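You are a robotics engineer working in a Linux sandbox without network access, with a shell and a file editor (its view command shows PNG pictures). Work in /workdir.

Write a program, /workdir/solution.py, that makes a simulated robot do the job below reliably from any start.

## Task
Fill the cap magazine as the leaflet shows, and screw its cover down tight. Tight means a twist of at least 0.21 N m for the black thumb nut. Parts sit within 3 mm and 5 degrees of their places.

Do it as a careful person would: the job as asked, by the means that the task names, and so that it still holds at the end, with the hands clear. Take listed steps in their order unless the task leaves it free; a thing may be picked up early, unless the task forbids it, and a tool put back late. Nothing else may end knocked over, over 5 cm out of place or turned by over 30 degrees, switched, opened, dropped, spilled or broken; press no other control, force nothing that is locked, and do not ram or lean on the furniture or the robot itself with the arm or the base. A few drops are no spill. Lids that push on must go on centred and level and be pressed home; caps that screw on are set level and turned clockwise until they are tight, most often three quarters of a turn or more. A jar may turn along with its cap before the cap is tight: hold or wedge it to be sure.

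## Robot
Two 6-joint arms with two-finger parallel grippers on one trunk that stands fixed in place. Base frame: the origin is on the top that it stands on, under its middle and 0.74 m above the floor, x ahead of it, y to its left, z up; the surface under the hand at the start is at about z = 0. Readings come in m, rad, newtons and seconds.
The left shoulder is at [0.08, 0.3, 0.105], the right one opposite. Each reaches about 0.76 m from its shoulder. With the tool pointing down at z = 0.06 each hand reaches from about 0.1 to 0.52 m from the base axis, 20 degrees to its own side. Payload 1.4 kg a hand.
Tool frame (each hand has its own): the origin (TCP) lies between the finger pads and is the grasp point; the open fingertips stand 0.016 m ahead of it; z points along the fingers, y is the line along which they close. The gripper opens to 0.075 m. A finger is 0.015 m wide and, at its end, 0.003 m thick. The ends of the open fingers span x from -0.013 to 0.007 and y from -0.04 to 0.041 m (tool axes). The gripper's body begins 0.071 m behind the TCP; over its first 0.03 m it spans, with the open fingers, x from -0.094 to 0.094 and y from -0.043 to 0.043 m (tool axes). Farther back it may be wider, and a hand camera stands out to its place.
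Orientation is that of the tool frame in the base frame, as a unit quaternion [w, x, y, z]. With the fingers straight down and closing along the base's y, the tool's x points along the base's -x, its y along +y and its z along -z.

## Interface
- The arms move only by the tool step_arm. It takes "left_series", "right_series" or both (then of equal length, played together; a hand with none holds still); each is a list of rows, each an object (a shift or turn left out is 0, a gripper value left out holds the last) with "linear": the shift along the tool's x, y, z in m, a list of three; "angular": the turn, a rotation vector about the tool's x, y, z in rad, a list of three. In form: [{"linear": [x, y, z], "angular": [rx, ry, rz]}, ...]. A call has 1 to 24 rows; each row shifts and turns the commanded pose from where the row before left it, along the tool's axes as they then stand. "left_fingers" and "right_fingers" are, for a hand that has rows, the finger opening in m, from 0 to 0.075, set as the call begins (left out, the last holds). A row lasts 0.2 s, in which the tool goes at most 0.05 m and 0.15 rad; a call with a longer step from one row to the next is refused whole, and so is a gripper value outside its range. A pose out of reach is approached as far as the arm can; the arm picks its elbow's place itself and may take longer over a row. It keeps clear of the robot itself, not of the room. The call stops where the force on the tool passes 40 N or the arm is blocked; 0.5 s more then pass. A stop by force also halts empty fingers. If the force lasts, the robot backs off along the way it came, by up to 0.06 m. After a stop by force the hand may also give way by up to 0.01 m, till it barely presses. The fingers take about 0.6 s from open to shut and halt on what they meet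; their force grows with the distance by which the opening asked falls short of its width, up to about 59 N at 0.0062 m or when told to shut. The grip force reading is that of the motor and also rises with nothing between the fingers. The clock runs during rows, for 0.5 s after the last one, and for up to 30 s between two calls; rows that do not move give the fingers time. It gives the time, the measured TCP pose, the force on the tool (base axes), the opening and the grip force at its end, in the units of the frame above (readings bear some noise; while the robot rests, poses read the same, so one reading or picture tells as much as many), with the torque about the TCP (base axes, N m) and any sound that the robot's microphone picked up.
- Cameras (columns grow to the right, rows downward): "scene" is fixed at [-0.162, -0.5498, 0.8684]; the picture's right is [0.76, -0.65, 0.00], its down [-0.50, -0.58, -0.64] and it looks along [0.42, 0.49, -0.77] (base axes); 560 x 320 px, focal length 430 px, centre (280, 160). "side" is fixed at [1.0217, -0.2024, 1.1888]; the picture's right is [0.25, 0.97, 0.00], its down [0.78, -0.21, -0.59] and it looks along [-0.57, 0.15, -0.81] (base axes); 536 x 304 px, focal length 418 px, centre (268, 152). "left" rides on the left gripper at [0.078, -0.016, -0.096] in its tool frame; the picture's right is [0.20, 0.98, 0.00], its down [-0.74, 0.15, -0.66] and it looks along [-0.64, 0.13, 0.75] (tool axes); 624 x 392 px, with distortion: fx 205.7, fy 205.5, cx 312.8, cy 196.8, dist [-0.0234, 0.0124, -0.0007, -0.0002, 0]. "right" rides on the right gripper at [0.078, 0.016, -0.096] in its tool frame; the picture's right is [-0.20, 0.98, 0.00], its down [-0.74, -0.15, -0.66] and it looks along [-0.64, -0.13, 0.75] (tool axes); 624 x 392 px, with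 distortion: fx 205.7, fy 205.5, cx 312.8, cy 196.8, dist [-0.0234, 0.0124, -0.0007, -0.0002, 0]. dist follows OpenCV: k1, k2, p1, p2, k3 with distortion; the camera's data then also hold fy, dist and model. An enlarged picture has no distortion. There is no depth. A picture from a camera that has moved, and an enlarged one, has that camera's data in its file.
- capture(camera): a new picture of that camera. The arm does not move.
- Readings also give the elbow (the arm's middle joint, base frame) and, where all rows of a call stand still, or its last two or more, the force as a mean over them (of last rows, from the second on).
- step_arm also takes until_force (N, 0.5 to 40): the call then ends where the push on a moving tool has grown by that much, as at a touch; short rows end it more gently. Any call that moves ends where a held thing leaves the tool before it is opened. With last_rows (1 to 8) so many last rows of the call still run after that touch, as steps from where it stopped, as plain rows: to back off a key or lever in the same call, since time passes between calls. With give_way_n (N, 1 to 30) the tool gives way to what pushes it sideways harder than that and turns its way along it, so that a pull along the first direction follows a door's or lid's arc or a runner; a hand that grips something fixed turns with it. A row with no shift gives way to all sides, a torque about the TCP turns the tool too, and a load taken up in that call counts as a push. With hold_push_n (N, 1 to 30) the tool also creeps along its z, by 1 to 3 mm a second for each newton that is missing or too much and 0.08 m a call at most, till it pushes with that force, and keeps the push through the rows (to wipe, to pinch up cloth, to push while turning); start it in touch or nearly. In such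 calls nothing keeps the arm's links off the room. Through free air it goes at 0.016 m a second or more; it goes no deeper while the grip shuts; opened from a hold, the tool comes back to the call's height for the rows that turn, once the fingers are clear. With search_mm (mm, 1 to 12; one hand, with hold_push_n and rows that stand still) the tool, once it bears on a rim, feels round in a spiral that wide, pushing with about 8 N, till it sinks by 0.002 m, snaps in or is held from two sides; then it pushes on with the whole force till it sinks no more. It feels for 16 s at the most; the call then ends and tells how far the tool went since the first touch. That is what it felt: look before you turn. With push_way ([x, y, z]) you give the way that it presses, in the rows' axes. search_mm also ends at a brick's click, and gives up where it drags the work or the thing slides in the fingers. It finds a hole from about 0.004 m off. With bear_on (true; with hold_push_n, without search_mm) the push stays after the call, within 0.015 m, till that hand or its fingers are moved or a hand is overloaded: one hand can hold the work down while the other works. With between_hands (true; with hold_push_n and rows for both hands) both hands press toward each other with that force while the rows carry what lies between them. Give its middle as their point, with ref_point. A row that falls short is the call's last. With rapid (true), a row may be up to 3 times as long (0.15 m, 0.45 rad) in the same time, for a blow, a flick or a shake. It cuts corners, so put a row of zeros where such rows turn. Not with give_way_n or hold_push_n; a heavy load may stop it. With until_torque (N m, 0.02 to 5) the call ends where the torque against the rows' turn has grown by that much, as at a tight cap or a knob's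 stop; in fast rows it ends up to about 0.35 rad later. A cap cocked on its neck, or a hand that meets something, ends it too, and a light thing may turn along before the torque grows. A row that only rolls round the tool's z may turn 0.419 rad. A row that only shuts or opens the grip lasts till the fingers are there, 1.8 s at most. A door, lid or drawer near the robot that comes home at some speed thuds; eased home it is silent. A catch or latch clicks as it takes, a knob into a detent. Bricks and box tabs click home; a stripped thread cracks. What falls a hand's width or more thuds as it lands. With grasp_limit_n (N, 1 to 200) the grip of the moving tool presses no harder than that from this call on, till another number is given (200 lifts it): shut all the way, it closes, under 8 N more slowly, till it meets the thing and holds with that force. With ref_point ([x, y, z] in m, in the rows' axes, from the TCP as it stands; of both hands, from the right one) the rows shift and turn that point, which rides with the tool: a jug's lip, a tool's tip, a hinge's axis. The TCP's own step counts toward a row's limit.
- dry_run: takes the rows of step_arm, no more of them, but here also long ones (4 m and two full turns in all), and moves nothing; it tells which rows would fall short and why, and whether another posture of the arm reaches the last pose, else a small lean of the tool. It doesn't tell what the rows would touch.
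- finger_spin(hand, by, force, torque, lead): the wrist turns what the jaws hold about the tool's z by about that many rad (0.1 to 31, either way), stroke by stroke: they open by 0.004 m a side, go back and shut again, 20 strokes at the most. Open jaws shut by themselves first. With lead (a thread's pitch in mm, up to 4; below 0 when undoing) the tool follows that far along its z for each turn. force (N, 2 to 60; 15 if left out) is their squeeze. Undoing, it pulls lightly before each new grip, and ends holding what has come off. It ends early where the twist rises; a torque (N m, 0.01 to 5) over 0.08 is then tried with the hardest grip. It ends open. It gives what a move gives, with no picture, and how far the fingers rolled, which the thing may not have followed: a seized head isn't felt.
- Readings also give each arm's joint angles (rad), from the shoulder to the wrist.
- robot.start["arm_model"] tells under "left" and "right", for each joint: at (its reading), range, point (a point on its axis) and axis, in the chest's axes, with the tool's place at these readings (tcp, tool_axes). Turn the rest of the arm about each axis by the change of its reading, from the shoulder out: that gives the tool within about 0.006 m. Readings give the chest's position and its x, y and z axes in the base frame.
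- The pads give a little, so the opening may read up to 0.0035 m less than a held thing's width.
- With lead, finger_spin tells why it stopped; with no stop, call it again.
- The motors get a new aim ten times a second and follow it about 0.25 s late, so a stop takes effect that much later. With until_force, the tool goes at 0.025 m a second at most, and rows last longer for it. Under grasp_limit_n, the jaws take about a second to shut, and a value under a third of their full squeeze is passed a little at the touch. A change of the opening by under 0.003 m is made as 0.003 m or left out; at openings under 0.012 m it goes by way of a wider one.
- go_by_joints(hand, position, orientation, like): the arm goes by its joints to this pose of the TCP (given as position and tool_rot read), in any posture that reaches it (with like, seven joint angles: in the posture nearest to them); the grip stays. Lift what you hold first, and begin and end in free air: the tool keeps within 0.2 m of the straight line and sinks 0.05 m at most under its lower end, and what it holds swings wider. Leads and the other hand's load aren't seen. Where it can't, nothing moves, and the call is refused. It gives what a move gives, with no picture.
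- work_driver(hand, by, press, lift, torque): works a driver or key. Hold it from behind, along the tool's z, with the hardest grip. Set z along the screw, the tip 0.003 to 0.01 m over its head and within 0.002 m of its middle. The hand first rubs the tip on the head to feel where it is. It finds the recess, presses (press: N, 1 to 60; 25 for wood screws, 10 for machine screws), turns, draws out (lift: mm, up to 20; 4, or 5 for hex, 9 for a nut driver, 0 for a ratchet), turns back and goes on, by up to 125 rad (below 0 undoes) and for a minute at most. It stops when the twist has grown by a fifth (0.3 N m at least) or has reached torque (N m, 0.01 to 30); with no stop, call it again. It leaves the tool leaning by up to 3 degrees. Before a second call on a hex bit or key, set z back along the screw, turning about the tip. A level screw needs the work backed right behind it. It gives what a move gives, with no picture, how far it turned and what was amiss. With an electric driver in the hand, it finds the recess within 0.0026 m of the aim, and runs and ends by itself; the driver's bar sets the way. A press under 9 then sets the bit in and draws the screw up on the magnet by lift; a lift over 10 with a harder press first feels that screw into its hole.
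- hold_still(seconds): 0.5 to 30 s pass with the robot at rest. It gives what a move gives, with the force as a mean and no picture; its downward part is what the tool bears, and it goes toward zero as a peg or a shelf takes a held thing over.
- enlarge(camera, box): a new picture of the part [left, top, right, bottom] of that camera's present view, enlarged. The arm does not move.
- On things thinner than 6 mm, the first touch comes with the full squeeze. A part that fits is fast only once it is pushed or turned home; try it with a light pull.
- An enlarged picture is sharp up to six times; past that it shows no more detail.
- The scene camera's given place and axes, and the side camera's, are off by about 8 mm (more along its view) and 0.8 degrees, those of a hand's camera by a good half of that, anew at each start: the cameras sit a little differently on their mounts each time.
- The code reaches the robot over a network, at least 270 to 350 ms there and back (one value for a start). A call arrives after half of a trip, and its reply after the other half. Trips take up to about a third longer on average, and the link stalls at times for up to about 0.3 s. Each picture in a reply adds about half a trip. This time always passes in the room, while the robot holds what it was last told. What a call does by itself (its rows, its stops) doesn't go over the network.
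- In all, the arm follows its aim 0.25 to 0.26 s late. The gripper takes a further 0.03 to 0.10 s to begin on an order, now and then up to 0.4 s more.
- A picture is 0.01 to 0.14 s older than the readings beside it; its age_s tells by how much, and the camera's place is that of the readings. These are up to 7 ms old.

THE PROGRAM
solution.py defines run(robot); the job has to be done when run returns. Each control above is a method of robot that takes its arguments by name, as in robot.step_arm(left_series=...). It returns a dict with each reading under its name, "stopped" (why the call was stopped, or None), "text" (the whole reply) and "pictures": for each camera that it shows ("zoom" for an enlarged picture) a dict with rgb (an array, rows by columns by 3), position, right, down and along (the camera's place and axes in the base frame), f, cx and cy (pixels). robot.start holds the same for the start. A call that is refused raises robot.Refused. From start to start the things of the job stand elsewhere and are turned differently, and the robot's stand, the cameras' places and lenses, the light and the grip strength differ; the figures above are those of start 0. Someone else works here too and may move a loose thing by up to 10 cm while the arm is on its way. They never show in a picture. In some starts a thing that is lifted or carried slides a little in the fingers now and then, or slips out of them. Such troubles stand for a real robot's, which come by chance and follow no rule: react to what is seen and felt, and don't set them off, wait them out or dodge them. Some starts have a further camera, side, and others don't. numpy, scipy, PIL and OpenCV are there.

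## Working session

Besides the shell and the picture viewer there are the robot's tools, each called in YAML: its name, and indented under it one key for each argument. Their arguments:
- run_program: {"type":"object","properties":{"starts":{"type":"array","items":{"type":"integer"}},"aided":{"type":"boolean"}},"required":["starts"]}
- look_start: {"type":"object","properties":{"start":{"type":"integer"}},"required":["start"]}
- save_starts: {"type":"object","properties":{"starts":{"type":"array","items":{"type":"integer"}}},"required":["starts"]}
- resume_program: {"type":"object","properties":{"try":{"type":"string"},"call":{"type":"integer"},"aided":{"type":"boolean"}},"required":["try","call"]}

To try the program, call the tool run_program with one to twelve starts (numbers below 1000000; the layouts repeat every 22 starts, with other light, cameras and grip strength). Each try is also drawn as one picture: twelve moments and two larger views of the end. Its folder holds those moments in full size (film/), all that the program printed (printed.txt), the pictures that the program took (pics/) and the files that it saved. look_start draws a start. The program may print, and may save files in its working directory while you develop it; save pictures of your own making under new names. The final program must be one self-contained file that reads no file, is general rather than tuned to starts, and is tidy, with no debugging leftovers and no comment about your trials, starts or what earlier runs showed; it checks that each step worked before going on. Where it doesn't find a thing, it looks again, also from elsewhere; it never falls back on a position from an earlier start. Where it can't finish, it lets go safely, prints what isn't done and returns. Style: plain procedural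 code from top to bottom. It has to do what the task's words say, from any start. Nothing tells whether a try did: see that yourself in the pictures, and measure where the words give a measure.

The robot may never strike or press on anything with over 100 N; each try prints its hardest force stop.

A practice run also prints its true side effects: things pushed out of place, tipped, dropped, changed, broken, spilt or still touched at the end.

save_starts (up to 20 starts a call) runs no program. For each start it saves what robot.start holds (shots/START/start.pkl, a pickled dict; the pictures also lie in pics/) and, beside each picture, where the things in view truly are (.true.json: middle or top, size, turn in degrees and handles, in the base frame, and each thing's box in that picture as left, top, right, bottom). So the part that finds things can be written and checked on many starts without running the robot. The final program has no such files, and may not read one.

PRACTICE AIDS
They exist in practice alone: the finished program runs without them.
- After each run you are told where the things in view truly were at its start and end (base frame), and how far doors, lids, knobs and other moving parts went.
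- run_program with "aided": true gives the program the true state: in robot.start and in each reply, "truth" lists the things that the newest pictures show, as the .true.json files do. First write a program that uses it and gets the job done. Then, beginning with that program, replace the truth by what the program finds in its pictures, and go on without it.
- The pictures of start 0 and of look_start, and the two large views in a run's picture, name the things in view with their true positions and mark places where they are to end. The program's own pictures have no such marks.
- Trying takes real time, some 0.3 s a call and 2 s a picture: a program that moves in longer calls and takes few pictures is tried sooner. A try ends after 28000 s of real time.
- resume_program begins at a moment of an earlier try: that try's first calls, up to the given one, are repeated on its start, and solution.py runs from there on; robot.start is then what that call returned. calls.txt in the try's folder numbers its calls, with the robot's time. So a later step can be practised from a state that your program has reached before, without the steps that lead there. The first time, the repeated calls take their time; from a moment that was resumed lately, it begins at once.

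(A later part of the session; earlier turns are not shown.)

```bash
cd /workdir && cut -c1-260 runs/020_start0/out.txt
```

```text
[781 1012] 0 True dq6 0.0001 lag [ 0.2  0.  -0.2 -1.3 -1.8 -7.4] F [-0.4, 0.7, 0.1] T [0.01, -0.05, 0.0] ["right joints allow a turn about the tool's z of: [0.524, -3.665]"]
[782 1014] 1 True dq6 0.0001 lag [  0.2   0.   -0.2  -1.4  -2.4 -15.4] F [0.7, -0.3, -0.1] T [-0.02, -0.02, 0.02] ["right joints allow a turn about the tool's z of: [0.524, -3.665]"]
[783 1015] 2 True dq6 -0.0007 lag [ -0.1   0.   -0.1  -1.9  -1.9 -22.2] F [0.7, 1.5, 1.0] T [-0.04, 0.02, 0.04] ["right joints allow a turn about the tool's z of: [0.524, -3.665]"]
[784 1016] 3 True dq6 -0.0027 lag [ -0.2   0.1  -0.1  -1.7  -2.4 -27.9] F [0.9, 0.4, 0.8] T [-0.04, 0.0, 0.09] ["right joints allow a turn about the tool's z of: [0.524, -3.665]"]
[785 1018] 4 True dq6 -0.0029 lag [ -0.2   0.2  -0.2  -1.3  -3.4 -35.6] F [-0.4, 0.5, 0.3] T [-0.01, -0.04, 0.12] ["right joints allow a turn about the tool's z of: [0.524, -3.665]"]
[786 1019] 5 True dq6 -0.0049 lag [ -0.   -0.   -0.1  -1.4  -4.2 -42.1] F [0.0, -0.1, 0.1] T [0.06, -0.12, 0.23] ["right joints allow a turn about the tool's z of: [0.524, -3.665]"]
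[787 1020] 6 True dq6 -0.0069 lag [ -0.1   0.2  -0.1  -1.3  -4.6 -47.5] F [1.6, 0.9, 1.3] T [0.07, -0.04, 0.21] ["right joints allow a turn about the tool's z of: [0.524, -3.665]"]
[788 1022] 7 True dq6 -0.0099 lag [  0.    0.1  -0.1  -1.4  -5.  -52.8] F [1.3, 0.6, 2.1] T [0.1, -0.05, 0.25] ["right joints allow a turn about the tool's z of: [0.524, -3.665]"]
[789 1023] 8 True dq6 -0.0209 lag [ -0.1   0.1   0.   -3.3  -2.1 -49.6] F [2.1, 1.2, 1.3] T [-0.04, 0.01, 0.28] ["right joints allow a turn about the tool's z of: [0.349, -3.665]"]
[790 1025] 9 True dq6 -0.0239 lag [  0.2  -0.1  -0.1  -3.5  -2.5 -55.3] F [1.5, -0.2, 1.6] T [0.02, -0.14, 0.27] ["right joints allow a turn about the tool's z of: [0.349, -3.84]"]
[791 1026] 10 True dq6 -0.0329 lag [  0.1  -0.   -0.   -3.   -3.  -54. ] F [2.3, -0.4, 2.1] T [0.25, -0.21, 0.31] ["right joints allow a turn about the tool's z of: [0.349, -3.84]"]
[792 1028] 11 True dq6 -0.0398 lag [ -0.    0.    0.   -2.5  -3.5 -54.8] F [1.8, 0.5, 1.7] T [0.13, -0.19, 0.34] ["right joints allow a turn about the tool's z of: [0.349, -3.84]"]
[793 1029] 12 True dq6 -0.0517 lag [ -0.   -0.    0.   -2.2  -4.6 -62.8] F [1.5, 0.3, 1.5] T [0.2, -0.22, 0.33] ["right joints allow a turn about the tool's z of: [0.349, -3.84]"]
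[794 1030] 13 True dq6 -0.075 lag [ -0.    0.1   0.   -1.2  -5.4 -59.3] F [3.3, 0.6, 1.4] T [0.15, -0.09, 0.35] ["right joints allow a turn about the tool's z of: [0.349, -3.84]"]
[795 1032] 14 True dq6 -0.0939 lag [ -0.1   0.2   0.2  -5.8   0.5 -59.8] F [0.7, 0.0, 0.6] T [0.19, -0.22, 0.39] ["right joints allow a turn about the tool's z of: [0.349, -3.84]"]
[796 1033] 15 True dq6 -0.1078 lag [ -0.3   0.3   0.3  -5.   -0.7 -65.4] F [2.1, 0.7, 0.5] T [0.2, -0.23, 0.36] ["right joints allow a turn about the tool's z of: [0.349, -3.84]"]
[797 1035] 16 True dq6 -0.1218 lag [ -0.3   0.3   0.3  -4.6  -1.7 -71.4] F [2.3, 1.0, 1.2] T [0.09, -0.24, 0.44] ["right joints allow a turn about the tool's z of: [0.349, -3.84]"]
[798 1036] 17 True dq6 -0.1459 lag [ -0.6   0.5   0.6  -2.5  -1.  -67.6] F [2.1, 1.2, 1.8] T [0.06, -0.17, 0.4] ["right joints allow a turn about the tool's z of: [0.349, -3.84]"]
[799 1038] 18 True dq6 -0.174 lag [ -0.5   0.7   0.7  -1.9   0.4 -59.8] F [2.3, 1.1, 1.6] T [-0.02, -0.1, 0.32] ["right joints allow a turn about the tool's z of: [0.349, -3.84]"]
[800 1039] 19 True dq6 -0.2019 lag [ -0.4   0.6   0.7  -0.    1.4 -53.5] F [2.1, 0.6, 1.8] T [0.04, -0.04, 0.35] ["right joints allow a turn about the tool's z of: [0.175, -4.014]"]
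[801 1040] 20 True dq6 -0.221 lag [ -0.3   0.5   0.7   1.6  -0.3 -55.5] F [2.0, 0.1, 0.6] T [0.07, -0.09, 0.3] ["right joints allow a turn about the tool's z of: [0.175, -4.014]"]
[802 1042] 21 True dq6 -0.237 lag [ -0.5   0.7   0.8   2.3  -2.4 -58.7] F [2.2, 0.2, 1.4] T [0.13, -0.13, 0.33] ["right joints allow a turn about the tool's z of: [0.175, -4.014]"]
[803 1043] 22 True dq6 -0.268 lag [ -0.3   0.6   0.9  -0.8   0.5 -48.2] F [1.8, -0.4, 0.7] T [0.06, -0.08, 0.31] ["right joints allow a turn about the tool's z of: [0.175, -4.014]"]
[804 1045] 23 True dq6 -0.284 lag [ -0.3   0.6   1.    1.5  -0.6 -53.3] F [1.2, 0.2, 2.4] T [0.05, -0.08, 0.34] ["right joints allow a turn about the tool's z of: [0.175, -4.014]"]
[805 1046] 24 True dq6 -0.3119 lag [ -0.2   0.5   0.9   0.3  -0.2 -45.8] F [2.7, 0.8, 1.5] T [-0.03, 0.04, 0.29] ["right joints allow a turn about the tool's z of: [0.175, -4.014]"]
[806 1048] 25 True dq6 -0.3279 lag [ -0.4   0.8   0.9   2.8  -2.2 -49.7] F [2.1, -0.5, 1.1] T [0.16, -0.13, 0.27] ["right joints allow a turn about the tool's z of: [0.175, -4.014]"]
```

```bash
cd /workdir && ls && ls src dev && wc -l src/*.py && cat src/00_head.py src/10_kin.py src/20_models.py
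```

```text
dev
pics
runs
shots
solution.py
src
start0
dev:
__pycache__
bot.py
build.py
ed.py
errm.py
fake.py
fake2.py
kin.py
main.py
mont.py
sfm.py
vis.py
wrap.py

src:
00_head.py
10_kin.py
20_models.py
30_fit.py
40_calibrate.py
50_space.py
60_move.py
70_look.py
75_survey.py
80_handle.py
90_run.py
    9 src/00_head.py
  127 src/10_kin.py
   97 src/20_models.py
  119 src/30_fit.py
  101 src/40_calibrate.py
  130 src/50_space.py
   72 src/60_move.py
  138 src/70_look.py
  216 src/75_survey.py
  222 src/80_handle.py
   14 src/90_run.py
 1245 total
"""Fill the cap magazine: two drums, five domed caps, five flat caps, the cover and two thumb nuts."""
from itertools import accumulate, product
from types import SimpleNamespace

import cv2
import numpy as np
from numpy.linalg import inv, norm
from scipy.sparse.csgraph import dijkstra
from scipy.spatial.transform import Rotation
# ---------------------------------------------------------------- frames and arm kinematics

SIDE = {'left': 1, 'right': -1}
LOW = np.array([-2.5, -1.53, 0.40, -1.535, -1.53, -2.05])
HIGH = np.array([2.5, 2.05, 3.05, 1.535, 1.53, 2.05])
DOWN = np.diag([-1.0, 1.0, -1.0])
UP = np.array([0.0, 0.0, 1.0])
OPEN = 0.075


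def unit(v):
    return v / (np.linalg.norm(v, axis=-1, keepdims=True) + 1e-12)


def turn(vector):
    return Rotation.from_rotvec(vector).as_matrix()


def about(axis, angle):
    """Rotation matrices about a coordinate axis, for an angle or an array of angles."""
    angle = np.asarray(angle, float)
    i, j = (axis + 1) % 3, (axis + 2) % 3
    R = np.zeros(angle.shape + (3, 3))
    R[..., axis, axis] = 1
    R[..., i, i] = R[..., j, j] = np.cos(angle)
    R[..., j, i] = np.sin(angle)
    R[..., i, j] = -R[..., j, i]
    return R


def frame(R=np.eye(3), p=(0, 0, 0)):
    R, p = np.asarray(R, float), np.asarray(p, float)
    M = np.zeros(np.broadcast_shapes(R.shape[:-2], p.shape[:-1]) + (4, 4))
    M[..., :3, :3], M[..., :3, 3], M[..., 3, 3] = R, p, 1
    return M


def upright(x, y, z, yaw=0.0):
    return frame(about(2, yaw), (x, y, z))


def shifted(M, by):
    return frame(p=by) @ M


def nudged(M, step):
    """M shifted by step[:3] and turned by step[3:] about its own origin, both in base axes."""
    return frame(turn(step[3:]) @ M[:3, :3], M[:3, 3] + step[:3])


def gap(A, B):
    """The step that takes frame A to frame B."""
    R = B[..., :3, :3] @ np.swapaxes(A[..., :3, :3], -1, -2)
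    return np.concatenate([B[..., :3, 3] - A[..., :3, 3], Rotation.from_matrix(R).as_rotvec()], -1)


def carry(M, points):
    return np.asarray(points, float) @ np.swapaxes(M[..., :3, :3], -1, -2) + M[..., None, :3, 3]


def heading(M):
    return np.arctan2(M[1, 0], M[0, 0])


def lean(M):
    return np.arccos(np.clip(M[2, 2], -1, 1))


def wrap(angle, period=2 * np.pi):
    return (angle + period / 2) % period - period / 2


def shoulder(hand):
    return np.array([0.06, 0.3 * SIDE[hand], 0.105])


def links(hand, q):
    """Frames of the six links and, last, of the tool."""
    chain = [frame(about(2, q[..., 0]), shoulder(hand)),
             frame(about(1, q[..., 1]), (0.02, 0, 0)),
             frame(about(1, q[..., 2] - np.pi / 2), (0, 0, 0.264)),
             frame(about(1, q[..., 3] - np.pi / 2), (0.245, 0, 0.06)),
             frame(about(0, q[..., 4]), (0, 0, -0.074)),
             frame(about(2, q[..., 5])),
             frame(DOWN, (-0.044, 0, -0.1663))]
    return list(accumulate(chain, np.matmul))


def tool_at(hand, q):
    return links(hand, q)[-1]


def joints_for(hand, M):
    """Joint angles that put the tool at M; NaN where it is out of reach."""
    R = M[..., :3, :3]
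    wrist = M[..., :3, 3] - R @ [0.044, 0, 0.1663] - shoulder(hand)
    swing = np.arctan2(wrist[..., 1], wrist[..., 0])
    A = about(2, -swing) @ R @ DOWN
    pitch = np.arctan2(A[..., 0, 2], A[..., 2, 2])
    x = np.hypot(wrist[..., 0], wrist[..., 1]) - 0.02 + 0.074 * np.sin(pitch)
    z = wrist[..., 2] + 0.074 * np.cos(pitch)
    upper, fore = 0.264, np.hypot(0.245, 0.06)
    cosine = (x * x + z * z - upper ** 2 - fore ** 2) / (2 * upper * fore)
    bend = np.arccos(np.where(np.abs(cosine) <= 1, cosine, np.nan))
    lift = np.arctan2(x, z) - np.arctan2(fore * np.sin(bend), upper + fore * np.cos(bend))
    elbow = bend + np.arctan2(0.06, 0.245)
    return np.stack([swing, lift, elbow, pitch - lift - elbow + np.pi,
                     np.arcsin(np.clip(-A[..., 1, 2], -1, 1)), np.arctan2(A[..., 1, 0], A[..., 1, 1])], -1)


def weight_torques(hand, q):
    """Rough torques that the arm's own weight puts on its joints."""
    F = links(hand, q)
    masses = [(1, (0, 0, 0.13), 1.5), (2, (0.12, 0, 0.05), 1.0), (3, (0, 0, -0.05), 0.5), (5, (0, 0, -0.055), 1.1)]
    torques = np.zeros(np.shape(q))
    for link, centre, mass in masses:
        at = carry(F[link], [centre])[..., 0, :]
        for j, axis in enumerate([2, 1, 1, 1, 0, 2][:link + 1]):
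            arm, along = at - F[j][..., :3, 3], F[j][..., :3, axis]
            torques[..., j] += 9.81 * mass * (arm[..., 0] * along[..., 1] - arm[..., 1] * along[..., 0])
    return torques


def camera_mount(hand, error=np.zeros(6)):
    s = SIDE[hand]
    axes = [[0.2022 * s, 0.9793, 0], [-0.7385, 0.1525 * s, -0.6568], [-0.6432, 0.1328 * s, 0.7541]]
    return nudged(frame(Rotation.from_matrix(np.transpose(axes)).as_matrix(), (0.0783, -0.0162 * s, -0.0965)), error)
# ---------------------------------------------------------------- edge models of the things
# A model is an array of edge points: place, tangent, the normals of the two faces that meet there, and
# whether the edge shows as a crease (1) or only where it forms the outline (0).

def ring(radius, z, centre=(0, 0), n=48, faces=((0, 1), (0, 1)), crease=1):
    angle = np.arange(n) * 2 * np.pi / n
    out = np.c_[np.cos(angle), np.sin(angle), np.zeros(n)]
    normals = [out * sideways + UP * upward for sideways, upward in faces]
    return np.c_[out * radius + (*centre, z), np.cross(UP, out), normals[0], normals[1], np.full(n, crease)]


def revolved(profile, creases, n=64, pitch=0.0011):
    """A convex body of revolution from (radius, height) pairs that run from the foot upward."""
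    profile = np.array(profile, float)
    steps = np.diff(profile, axis=0)
    normals = [(0, -1)] + [tuple(unit(np.array([dz, -dr]))) for dr, dz in steps] + [(0, 1)]
    parts = [ring(r, z, n=n, faces=normals[k:k + 2], crease=int(k in creases)) for k, (r, z) in enumerate(profile)]
    for (r, z), (dr, dz), normal in zip(profile, steps, normals[1:]):
        count = int(np.hypot(dr, dz) / pitch)
        for share in (np.arange(count) + 0.5) / max(count, 1):
            side = ring(r + share * dr, z + share * dz, n=n, faces=(normal, normal), crease=0)
            side[:, 3:6] = unit(unit(side[:, :3] * (1, 1, 0)) * dr + UP * dz)
            side[:, 6:9] = side[:, 6:9] @ about(2, np.pi / n)
            side[:, 9:12] = side[:, 9:12] @ about(2, -np.pi / n)
            parts.append(side)
    return np.vstack(parts)


def segment(a, b, pitch, faces=(UP, UP), crease=1):
    a, b = np.array(a, float), np.array(b, float)
    n = max(2, int(np.linalg.norm(b - a) / pitch))
    places = a + np.outer((np.arange(n) + 0.5) / n, b - a)
    return np.c_[places, np.tile(np.r_[unit(b - a), faces[0], faces[1], crease], (n, 1))]


def block(centre, half, pitch, rounding=0.0):
    """The outline edges of a box whose edges are rounded."""
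    parts = []
    for along in range(3):
        i, j = (along + 1) % 3, (along + 2) % 3
        for a, b in product((1, -1), repeat=2):
            first, second, run = np.eye(3)[i] * a, np.eye(3)[j] * b, np.eye(3)[along] * (half[along] - rounding)
            core = centre + first * (half[i] - rounding) + second * (half[j] - rounding)
            facets = [first * np.cos(t) + second * np.sin(t) for t in np.linspace(0, np.pi / 2, 5)]
            for one, two in zip(facets, facets[1:]):
                middle = core + rounding * unit(one + two)
                parts.append(segment(middle - run, middle + run, pitch, (one, two), 0))
    return np.vstack(parts)


def rectangle(half_x, half_y, z, pitch, trim):
    return np.vstack([segment((s * half_x, trim - half_y, z), (s * half_x, half_y - trim, z), pitch) for s in (1, -1)]
                     + [segment((trim - half_x, s * half_y, z), (half_x - trim, s * half_y, z), pitch) for s in (1, -1)])


def moved(model, x=0.0, y=0.0, z=0.0):
    return model + np.r_[x, y, z, np.zeros(10)]


def finger_model(opening):
    tip, kink, root = np.array([(6.1, 2.85, 15.3), (6.4, 7.6, -12.3), (6.6, 19.0, -40.0)]) * 1e-3
    front, heel, back = np.array([(5.85, 0.1, 15.2), (-6.0, 0.0, 14.0), (-33.9, 0.95, -18.0)]) * 1e-3
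    outer, inner = [(1, 0, -1)] * 2, [(0, -1, 0)] * 2
    finger = moved(np.vstack([segment(tip, kink, 0.002, outer), segment(kink, root, 0.002, outer),
                              segment(tip, front, 0.0007, outer), segment(front, heel, 0.0015, inner),
                              segment(heel, back, 0.003, inner)]), y=opening / 2)
    return np.vstack([finger, finger * np.r_[(1, -1, 1) * 4, 1]])


DECK = 0.0305
SPINDLE_Y = {'blue': 0.062, 'green': -0.062}
HUB_TOP, STUD_TOP, DRUM_TOP, POCKET_DEPTH, PLATE = 0.030, 0.0413, 0.0137, 0.009, 0.004
POCKETS = 0.034 * about(2, np.arange(5) * 2 * np.pi / 5)[:, :, 0]
LEAFLET_SLOPE = 0.5

SPINDLE = revolved([(0.007, 0), (0.007, 0.029), (0.006, HUB_TOP)], (0, 1, 2), 24, 0.003)
STUD = revolved([(0.0039, HUB_TOP), (0.0039, 0.0404), (0.003, STUD_TOP)], (2,), 16, 0.002)
DRUM = np.vstack([revolved([(0.048, 0), (0.048, DRUM_TOP)], (0, 1), 80, 0.003),
                  revolved([(0.012, DRUM_TOP), (0.012, HUB_TOP)], (1,), 32, 0.003), ring(0.0073, HUB_TOP, n=16)]
                 + [ring(0.0093, DRUM_TOP, pocket[:2], 24) for pocket in POCKETS])
BARE_SEAT = np.vstack([ring(0.05, 0, n=90), SPINDLE, STUD])
FILLED_SEAT = np.vstack([ring(0.05, 0, n=90, faces=((0, -1), (1, 0))), ring(0.048, DRUM_TOP, n=90), ring(0.007, HUB_TOP, n=16), STUD])
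ARC = np.linspace(0, 1.48, 10)
MODELS = {
    'blue': DRUM,
    'green': DRUM,
    'dome': revolved([(0.008, 0), *zip(0.008 * np.cos(ARC), 0.0145 + 0.0083 * np.sin(ARC))], (0,)),
    'flat': revolved([(0.008, 0.0006), (0.008, 0.01936), (0.00579, 0.0225)], (0, 1, 2), 48),
    'nut': np.vstack([revolved([(0.0143, 0.005), (0.0143, 0.015)], (0, 1)), ring(0.0041, 0.015, n=20)]),
    'cover': np.vstack([rectangle(0.052, 0.115, PLATE, 0.004, 0.008),
                        block(np.array([0, 0, 0.014]), np.array([0.029, 0.0075, 0.012]), 0.002, 0.0015)]
                       + [ring(0.0044, PLATE, (0, y), 20) for y in SPINDLE_Y.values()]),
}
RADIUS = {'magazine': 0.115, 'blue': 0.048, 'green': 0.048, 'dome': 0.008, 'flat': 0.008, 'nut': 0.015, 'cover': 0.12}
HEIGHT = {'magazine': 0.04, 'blue': 0.03, 'green': 0.03, 'dome': 0.023, 'flat': 0.023, 'nut': 0.015, 'cover': 0.026}
LEAST_SHARE = {'magazine': 0.55, 'blue': 0.55, 'green': 0.55, 'dome': 0.55, 'flat': 0.58, 'nut': 0.43, 'cover': 0.55}
OBLONG, CAPS, SMALL = ('magazine', 'cover'), ('dome', 'flat'), ('dome', 'flat', 'nut')
```

```bash
cd /workdir && cat src/30_fit.py src/40_calibrate.py src/50_space.py src/60_move.py
```

```text
# ---------------------------------------------------------------- pictures and model fitting

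def project(pic, points):
    """Pixels and depths of base-frame points in a picture."""
    C = pic['pose']
    Y = (np.asarray(points, float) - C[:3, 3]) @ C[:3, :3]
    depth = Y[..., 2]
    x, y = (np.clip(Y[..., k] / np.maximum(depth, 1e-4), -4, 4) for k in (0, 1))
    if 'dist' in pic:
        k1, k2, p1, p2, _ = pic['dist']
        r = x * x + y * y
        gain = 1 + k1 * r + k2 * r * r
        x, y = x * gain + 2 * p1 * x * y + p2 * (r + 2 * x * x), y * gain + p1 * (r + 2 * y * y) + 2 * p2 * x * y
    return np.stack([pic['f'] * x + pic['cx'] - 0.5, pic.get('fy', pic['f']) * y + pic['cy'] - 0.5], -1), depth


def sample(image, pixels):
    pixels = np.asarray(pixels, np.float32)
    flat = pixels.reshape(len(pixels), -1, 2)
    values = cv2.remap(image, flat[..., 0], flat[..., 1], cv2.INTER_LINEAR)
    return values.reshape(pixels.shape[:-1] + image.shape[2:])


def in_view(pic, points):
    """Which points lie in the picture and are not hidden by the hand."""
    pixels, depth = project(pic, points)
    return (sample(pic['free'], pixels) > 0.99) & (depth > 0.02)


def showing(pic, model, pose):
    """Places, pixels and picture normals of the model's edges that show at this pose."""
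    eye = carry(inv(pose), [pic['pose'][:3, 3]])[0]
    first, second = (np.sum(model[:, k:k + 3] * (eye - model[:, :3]), 1) > 0 for k in (6, 9))
    edges = model[(first != second) | (first & (model[:, 12] > 0))]
    if len(edges):
        edges = edges[in_view(pic, carry(pose, edges[:, :3]))]
    pixels = project(pic, carry(pose, edges[:, :3]))[0]
    along = unit(project(pic, carry(pose, edges[:, :3] + 1e-4 * edges[:, 3:6]))[0] - pixels)
    return edges[:, :3], pixels, along[:, ::-1] * (1, -1)


def edge_image(pic):
    """Brightness and two colour differences; colour counts more, as grain and shadows have little of it."""
    if 'edges' not in pic:
        mix = np.array([[0.33, 0.33, 0.33], [1.0, -1.0, 0.0], [0.0, 1.0, -1.0]], np.float32)
        pic['edges'] = cv2.GaussianBlur(pic['rgb'].astype(np.float32) @ mix.T, (0, 0), 0.8)
    return pic['edges']


def nearest_edges(pic, pixels, normals, reach):
    """For each pixel the offset along its normal to the best edge within reach, and that edge's strength."""
    step = 0.5
    offsets = np.arange(-reach - 1.5, reach + 1.51, step)
    line = pixels[:, None] + offsets[:, None] * normals[:, None]
    tangents = normals[:, None, ::-1] * (1, -1)
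    profile = sum(sample(edge_image(pic), line + k * tangents) for k in (-1.5, 0, 1.5)) / 3
    slope = np.linalg.norm(profile[:, 4:] - profile[:, :-4], axis=2) / (profile[..., 0].mean(1, keepdims=True) + 40)
    middle, offsets = slope[:, 1:-1], offsets[3:-3]
    peaks = middle * ((middle >= slope[:, :-2]) & (middle > slope[:, 2:]))
    best = np.argmax(np.minimum(peaks, 0.2 + 0.1 * peaks) * np.exp(-0.7 * (offsets / reach) ** 2), 1)
    rows = np.arange(len(best))
    before, top, after = (slope[rows, best + k] for k in range(3))
    fine = np.clip(0.5 * (before - after) / np.minimum(before - 2 * top + after, -1e-6), -0.5, 0.5)
    return offsets[best] + step * fine, peaks[rows, best]


def slide(pic, model, poses, reach):
    """The best of the poses after sliding each across the view, by up to reach metres, onto strong edges."""
    scale = pic['f'] / max(project(pic, poses[0][:3, 3])[1], 0.03)
    coarse = max(1.0, reach * scale / 22)
    n = int(reach * scale / coarse) + 1
    small = cv2.resize(edge_image(pic), None, fx=1 / coarse, fy=1 / coarse, interpolation=cv2.INTER_AREA)
    level = cv2.blur(small[..., 0], (5, 5)) + 40
    across, down = (cv2.Sobel(small, -1, k, 1 - k) for k in (1, 0))
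    xx, xy, yy = ((a * b) @ np.ones(3, np.float32) / (4 * level) ** 2 for a, b in ((across, across), (across, down), (down, down)))
    steep = [np.sqrt(np.clip(c * c * xx + 2 * c * s * xy + s * s * yy, 0, 0.05)) for c, s in ring(1, 0, n=16)[:8, :2].tolist()]
    maps = [np.pad(steep[k] - 0.6 * steep[k - 4], n + 1) for k in range(8)]
    best, found = -1.0, poses[0]
    for pose in poses:
        _, pixels, normals = showing(pic, model, pose)
        score = np.zeros((2 * n + 1, 2 * n + 1), np.float32)
        bins = np.round(np.arctan2(normals[:, 1], normals[:, 0]) * 8 / np.pi).astype(int) % 8
        cells = np.clip(np.round((pixels + 0.5) / coarse + 0.5).astype(int), 0, small.shape[1::-1])
        for (u, v), k in zip(cells.tolist(), bins.tolist()):
            score += maps[k][v:v + 2 * n + 1, u:u + 2 * n + 1]
        score /= len(bins) + 10
        if score.max() > best:
            v, u = np.unravel_index(score.argmax(), score.shape)
            best, found = score.max(), shifted(pose, pic['pose'][:3, :2] @ (u - n, v - n) * coarse / scale)
    return found


def fit(pic, model, pose, spread, centre=None):
    """Fit a model's pose to a picture's edges. spread gives how far, per axis, the pose may be off centre.

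    Returns the pose, the information matrix of the edges alone and the share of edge points that match.
    """
    centre = pose if centre is None else centre
    prior = np.diag(1 / np.square(spread))
    information, share = np.zeros((6, 6)), 0.0
    for reach in (8, 6, 4, 3, 2, 2):
        places, pixels, normals = showing(pic, model, pose)
        if len(places) < 20:
            return pose, information, 0.0
        offsets, strength = nearest_edges(pic, pixels, normals, reach)
        targets = pixels + offsets[:, None] * normals
        trust = np.clip((strength - 0.025) / 0.08, 0, 1) * min(1.0, 60 / len(places))
        for width in (max(0.7, reach * 0.7), max(0.6, reach * 0.35), max(0.5, reach * 0.2)):
            points = carry(pose, places)
            now = project(pic, points)[0]
            miss = np.sum((targets - now) * normals, 1)
            slope = np.stack([np.sum((project(pic, points + 1e-5 * axis)[0] - now) * normals, 1) / 1e-5
                              for axis in np.eye(3)], 1)
            J = np.c_[slope, np.cross(points - pose[:3, 3], slope)]
            weight = trust / (1 + (miss / width) ** 2) ** 2 / width ** 2
            information = J.T @ (J * weight[:, None])
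            pose = nudged(pose, np.linalg.solve(information + prior, J.T @ (weight * miss) + prior @ gap(pose, centre)))
        share = np.mean((np.abs(miss) < 1.2) & (strength > 0.04))
    return pose, information, share
# ---------------------------------------------------------------- calibration
# An arm's error holds six joint offsets, the shift and turn of its camera, the sag of four joints per N m, and the
# shift and tilt of its base. It is estimated together with the places of the things from all sightings so far.

ERROR_MEAN = np.r_[np.zeros(12), 0.001, 0.002, 0.005, 0.01, np.zeros(5)]
ERROR_SPREAD = np.r_[[0.04] * 6, [0.004] * 3, [0.005] * 3, 0.002, 0.002, 0.004, 0.006, [0.007] * 3, 0.005, 0.005]
STANDING = np.array([1.0, 1.0, 2e-4, 1e-4, 1e-4, 10.0])


def base_error(hand, error):
    return frame(turn([*error[19:21], 0]), shoulder(hand) + error[16:19]) @ frame(p=-shoulder(hand))


def joint_error(hand, q, error):
    return error[:6] + weight_torques(hand, q) * np.r_[0, error[12:16], 0]


def true_links(hand, q, error):
    base = base_error(hand, error)
    return [base @ link for link in links(hand, q + joint_error(hand, q, error))]


def true_camera(hand, q, error):
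    return true_links(hand, q, error)[-1] @ camera_mount(hand, error[6:12])


def tool_pose(arm):
    return true_links(arm.hand, arm.q, arm.error)[-1]


def readings_for(arm, M):
    """The joint readings at which the tool truly lies at M."""
    q = joints_for(arm.hand, inv(base_error(arm.hand, arm.error)) @ M)
    return q - joint_error(arm.hand, q - arm.error[:6], arm.error)


def new_thing(kind, pose):
    """A thing that stands upright at a pose; spin is the way that a round thing was last seen to be turned."""
    place = upright(*pose[:3, 3], heading(pose) if kind in (*OBLONG, 'leaflet') else 0)
    return SimpleNamespace(kind=kind, pose=place, centre=place, spin=heading(pose), loose=kind not in ('magazine', 'leaflet'),
                           holder=None, seat=None)


def play_of(pic, pose):
    """Covariance of a sighting that the play in the arm's joints accounts for."""
    lever = np.eye(6)
    lever[:3, 3:] = np.cross(np.eye(3), pose[:3, 3] - pic['pose'][:3, 3]).T
    swing = 0.0017 * np.r_[np.cross(UP, pose[:3, 3] - shoulder(pic['hand'])), UP]
    return lever @ np.diag(np.square([0.0004] * 3 + [0.002] * 3)) @ lever.T + np.outer(swing, swing)


def scatter_of(information):
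    return inv(information + np.diag([100.0] * 3 + [0.01] * 3))


def add_sighting(job, pic, thing, pose, information):
    """Keep where a thing lay relative to the camera; a thing of None stands for the hand's own fingers."""
    play = np.diag(np.square([0.0002] * 3 + [0.002] * 3)) if thing is None else play_of(pic, pose)
    if thing is not None and thing.kind not in OBLONG:
        pose, play = pose @ upright(0, 0, 0, -heading(pose)), play + np.diag([0, 0, 0, 0, 0, 1])
    weight = np.linalg.cholesky(inv(scatter_of(information) + play)).T
    job.sightings.append(SimpleNamespace(hand=pic['hand'], q=pic['q'], thing=thing, weight=weight,
                                         seen=inv(pic['pose']) @ pose))


def misses(hand, sightings, error):
    on_hand = np.array([s.thing is None for s in sightings])[:, None, None]
    cameras = np.where(on_hand, camera_mount(hand, error[6:12]), true_camera(hand, np.array([s.q for s in sightings]), error))
    places = np.array([np.eye(4) if s.thing is None else s.thing.pose for s in sightings])
    return gap(places, cameras @ np.array([s.seen for s in sightings]))


def adjust(job, tolerances=(1000, 100, 15)):
    """Robust least squares over both arms' errors and the places of all things that were sighted."""
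    things = list({id(s.thing): s.thing for s in job.sightings if s.thing is not None}.values())
    n = len(ERROR_MEAN)
    column = {id(thing): 2 * n + 6 * k for k, thing in enumerate(things)}
    prior = 1 / np.square(np.concatenate([ERROR_SPREAD] * 2 + [STANDING] * len(things)))
    for tolerance in tolerances:
        H = np.diag(prior)
        b = prior * np.concatenate([ERROR_MEAN - arm.error for arm in job.arms] + [gap(t.pose, t.centre) for t in things])
        for k, arm in enumerate(job.arms):
            own = [s for s in job.sightings if s.hand == arm.hand]
            if not own:
                continue
            miss = misses(arm.hand, own, arm.error)
            slopes = np.stack([(misses(arm.hand, own, arm.error + 1e-6 * d) - miss) / 1e-6 for d in np.eye(n)], 2)
            for s, off, slope in zip(own, miss, slopes):
                index = np.arange(k * n, k * n + n)
                if s.thing is not None:
                    index, slope = np.r_[index, column[id(s.thing)] + np.arange(6)], np.c_[slope, -np.eye(6)]
                A, r = s.weight @ slope, s.weight @ off
                trust = 1 / (1 + r @ r / tolerance)
                H[np.ix_(index, index)] += trust * A.T @ A
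                b[index] -= trust * A.T @ r
        step = np.linalg.solve(H, b)
        for k, arm in enumerate(job.arms):
            arm.error = arm.error + step[k * n:k * n + n]
        for thing in things:
            thing.pose = nudged(thing.pose, step[column[id(thing)]:][:6])
            thing.centre = upright(*thing.pose[:2, 3], thing.centre[2, 3], heading(thing.pose))
# ---------------------------------------------------------------- clearance and routes
# Bodies are balls (x, y, z, radius); the room is made of upright cylinders and boxes.

def beads(a, b, radius, n):
    return np.c_[np.linspace(a, b, n), np.full(n, radius)]


def hand_balls(hand, opening):
    finger = np.vstack([beads((0.005, 0.0015, 0.014), (-0.005, 0.0015, 0.014), 0.0017, 4),
                        beads((0.0035, 0.0025, 0.009), (0.003, 0.004, -0.012), 0.0035, 5),
                        beads((-0.007, 0.0015, 0.01), (-0.031, 0.002, -0.018), 0.003, 6),
                        beads((-0.001, 0.005, -0.02), (-0.003, 0.019, -0.055), 0.009, 4),
                        beads((-0.03, 0.003, -0.028), (-0.06, 0.006, -0.06), 0.009, 4)]) + (0, opening / 2, 0, 0)
    rail = [beads((-0.079, y, -0.083), (-0.005, y, -0.083), 0.018, 4) for y in (-0.03, 0, 0.03)]
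    return np.vstack([finger, finger * (1, -1, 1, 1), *rail, beads((-0.044, 0, -0.11), (-0.044, 0, -0.19), 0.04, 3),
                      beads((0.078, -0.016 * SIDE[hand], -0.1), (0.01, 0, -0.125), 0.024, 4)])


def thing_balls(kind):
    if kind == 'cover':
        return np.vstack([beads((x, -0.111, 0.004), (x, 0.111, 0.004), 0.004, 16) for x in (-0.048, -0.024, 0, 0.024, 0.048)])
    if kind in SPINDLE_Y:
        return np.vstack([np.c_[ring(r, 0.007, n=n)[:, :3], np.full(n, 0.007)] for r, n in ((0.042, 20), (0.02, 8))])
    return np.c_[ring(RADIUS[kind] - 0.003, 0.003, n=8)[:, :3], np.full(8, 0.003)]


def arm_balls(arm, Q, opening, load=None):
    """Centres and radii of the balls of the arm, its hand and its load, for each row of joint readings."""
    F = true_links(arm.hand, Q, arm.error)
    parts = [(F[1], beads((0, 0, 0.19), (0, 0, 0.264), 0.045, 2)), (F[2], beads((0.05, 0, 0.06), (0.245, 0, 0.06), 0.04, 4)),
             (F[6], hand_balls(arm.hand, opening))]
    if load is not None:
        parts.append((F[6] @ load.pose, thing_balls(load.kind)))
    return np.concatenate([carry(M, balls[:, :3]) for M, balls in parts], -2), np.concatenate([b[:, 3] for _, b in parts])


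def solids(kind):
    """Upright solids of a thing: (x, y, half length, half width, corner radius, top) in its own frame."""
    if kind == 'magazine':
        return [(0, 0, 0.06, 0.125, 0, 0)] + [(0, y, 0, 0, 0.007, STUD_TOP) for y in SPINDLE_Y.values()]
    if kind == 'cover':
        return [(0, 0, 0.052, 0.115, 0, PLATE), (0, 0, 0.029, 0.008, 0, 0.026)]
    if kind in SPINDLE_Y:
        return [(0, 0, 0, 0, 0.048, DRUM_TOP), (0, 0, 0, 0, 0.012, HUB_TOP)]
    return [(0, 0, 0, 0, RADIUS[kind], HEIGHT[kind])]


def hull(kind, pose, margin=0.001):
    """Points whose convex hull holds a thing."""
    around = ring(1, 0, n=16)[:, :2]
    outlines = [(np.sign(around.round(6)) * (a, b) + around * (corner + margin) + (x, y), top) for x, y, a, b, corner, top in solids(kind)]
    return carry(pose, np.vstack([np.c_[outline, np.full(16, z)] for outline, top in outlines for z in (-margin, top + margin)]))


def distance_to(points, x, y, half_x, half_y, corner, top):
    side = np.hypot(np.maximum(np.abs(points[..., 0] - x) - half_x, 0), np.maximum(np.abs(points[..., 1] - y) - half_y, 0)) - corner
    return np.hypot(np.maximum(side, 0), np.maximum(points[..., 2] - top, 0))


def without(items, *left_out):
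    return [item for item in items if not any(item is other for other in left_out)]


def room_distance(job, points, ignore=()):
    """Distance of points to the table's sides, the mast, the arms' bases, low clutter and the known things."""
    x, y, z = np.moveaxis(points, -1, 0)
    near = [distance_to(points, 0, 0, 0, 0, 0.05, 0.045), np.hypot(x + 0.15 * z, y) - 0.035,
            y - min(job.edges[0] - 0.02, -0.39), max(job.edges[1] + 0.02, 0.39) - y]
    near += [distance_to(points, *shoulder(hand)[:2], 0, 0, 0.05, 0.14) for hand in SIDE]
    if job.clutter is not None:
        near.append(np.hypot(sample(job.clutter, map_pixels(points)), np.maximum(z - 0.013, 0)))
    for thing in without(job.things, *ignore):
        local = carry(inv(thing.pose), points)
        if thing.kind == 'leaflet':
            ahead = (LEAFLET_SLOPE * local[..., 2] - local[..., 0]) / np.hypot(1, LEAFLET_SLOPE) - 0.003
            near.append(norm(np.maximum([ahead, np.abs(local[..., 1]) - 0.222, local[..., 2] - 0.27], 0), axis=0))
        else:
            near += [distance_to(local, *solid) for solid in solids(thing.kind)]
    return np.min(near, 0)


def clearance(job, arm, Q, opening=None, load=None, ignore=()):
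    """The least gap between the arm and anything else, for each row of joint readings; negative if out of reach."""
    Q = np.atleast_2d(Q)
    result = np.full(len(Q), -1.0)
    valid = np.all((Q > LOW) & (Q < HIGH), 1)
    if valid.any():
        points, radii = arm_balls(arm, Q[valid], arm.opening if opening is None else opening, load)
        result[valid] = np.min(np.minimum(room_distance(job, points, ignore), points[..., 2] + 0.005) - radii, 1)
        for other in without(job.arms, arm, *ignore):
            theirs, their_radii = arm_balls(other, other.q, other.opening)
            big, their_big = radii > 0.008, their_radii > 0.008
            apart = norm(points[:, big, None] - theirs[their_big], axis=-1) - radii[big, None] - their_radii[their_big]
            result[valid] = np.minimum(result[valid], apart.min((1, 2)) - 0.04)
    return result


def stretch(a, b):
    """Roughly how far the farthest part of the arm goes between two postures."""
    return norm((b - a) * (0.45, 0.45, 0.4, 0.3, 0.2, 0.12), axis=-1)


def route(job, arm, goal, margin):
    """Postures that lead to the goal through free air, or None."""
    ends = np.array([arm.q, goal])
    spare = np.minimum(clearance(job, arm, ends, load=arm.load) - 0.002, margin)
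    raised = readings_for(arm, shifted(true_links(arm.hand, ends, arm.error)[-1][:, None], np.outer([0.015, 0.03, 0.06, 0.1], UP)))
    between = ends[0] + job.random.uniform(-0.1, 1.1, (200, 1)) * (ends[1] - ends[0])
    between += job.random.normal((0, -0.25, -0.1, 0, 0, 0), (0.15, 0.25, 0.3, 0.3, 0.1, 0.4), (200, 6))
    stops = np.vstack([raised.reshape(-1, 6), between])
    nodes = np.vstack([ends, stops[clearance(job, arm, stops, load=arm.load) > margin][:70]])
    cost = stretch(nodes[:, None], nodes[None]) + 0.02
    checked = set()
    for _ in range(300):
        before = dijkstra(cost, indices=1, return_predecessors=True)[1]
        if before[0] < 0:
            return None
        path = [0]
        while path[-1] != 1:
            path.append(before[path[-1]])
        for a, b in set(zip(path, path[1:])) - checked:
            Q = np.linspace(nodes[a], nodes[b], int(cost[a, b] / 0.007))
            need = np.minimum(margin, np.min(spare[:, None] + 0.3 * stretch(ends[:, None], Q), 0))
            if np.any(clearance(job, arm, Q, load=arm.load) < need):
                cost[a, b] = cost[b, a] = 0
                break
            checked.add((a, b))
        else:
            return nodes[path]
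    return None
# ---------------------------------------------------------------- moving

def note(job, reply):
    """Take over the readings; the tool's position refines the coarser joint angles."""
    job.reply = reply
    for arm in job.arms:
        a, s = reply[arm.hand + '_joint angles'], SIDE[arm.hand]
        q = np.array([-s * a[0], a[1], a[3], a[4], s * (a[5] - np.pi / 2), s * a[6]])
        place = tool_at(arm.hand, q)[:3, 3]
        J = (tool_at(arm.hand, q + 1e-6 * np.eye(6))[:, :3, 3] - place).T / 1e-6
        arm.q = q + np.linalg.solve(J.T @ J + 0.03 * np.eye(6), J.T @ (reply[arm.hand + '_position'] - place))
        arm.opening = reply[arm.hand + '_opening']


def send(job, arm, poses, opening=None, **options):
    """Command the poses, one a row. Returns False if the move was stopped."""
    if opening is not None:
        options[arm.hand + '_fingers'] = float(np.clip(opening, 0, OPEN))
    for k in range(0, len(poses), 24):
        part = np.array([arm.aim, *poses[k:k + 24]])
        rows = [{'linear': step[:3].tolist(), 'angular': step[3:].tolist()} for step in gap(np.eye(4), inv(part[:-1]) @ part[1:])]
        note(job, job.robot.step_arm(**{arm.hand + '_series': rows}, **options))
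        stopped = job.reply['stopped'] or any('out of reach' in key for key in job.reply)
        arm.aim = tool_at(arm.hand, arm.q) if stopped else part[-1]
        if stopped:
            return False
    return True


def eased(n):
    t = np.arange(1, n + 1) / n
    return (t + t * t * (3 - 2 * t)) / 2


def line(A, B, pitch=0.02):
    step = gap(A, B)
    n = int(1.25 * max(norm(step[:3]) / pitch, norm(step[3:]) / 0.12)) + 1
    return [nudged(A, step * t) for t in eased(n)]


def travel(job, arm, goal, opening=None, margin=0.015):
    """Go through free air to a posture. Returns whether the arm got there."""
    corners = route(job, arm, goal, margin)
    if corners is None:
        return False
    corners[0] = np.nan_to_num(joints_for(arm.hand, arm.aim) - arm.q) + arm.q
    poses = []
    for a, b in zip(corners, corners[1:]):
        dense = tool_at(arm.hand, np.linspace(a, b, 41))
        steps = gap(dense[:-1], dense[1:])
        n = int(50 * max(norm(steps[:, :3], axis=1).max() / 0.045, norm(steps[:, 3:], axis=1).max() / 0.14)) + 1
        poses += list(tool_at(arm.hand, a + np.outer(eased(n), b - a)))
    arrived = send(job, arm, poses + poses[-1:], opening)
    reached = tool_at(arm.hand, arm.q)
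    if norm(gap(arm.aim, reached) / np.repeat([0.006, 0.03], 3)) > 1:
        arm.aim = reached
    return arrived


def aim_for(arm, M):
    """The command that takes the tool from where it truly is to M, the present lag kept."""
    goal = readings_for(arm, M)
    step = gap(tool_pose(arm), M) if np.isnan(goal).any() else gap(tool_at(arm.hand, arm.q), tool_at(arm.hand, goal))
    return nudged(arm.aim, step)


def shift_to(job, arm, M, pitch=0.012, **options):
    return send(job, arm, line(arm.aim, aim_for(arm, M), pitch), **options)


def set_fingers(job, arm, opening, **options):
    return send(job, arm, [arm.aim] * 2, opening, **options)
```

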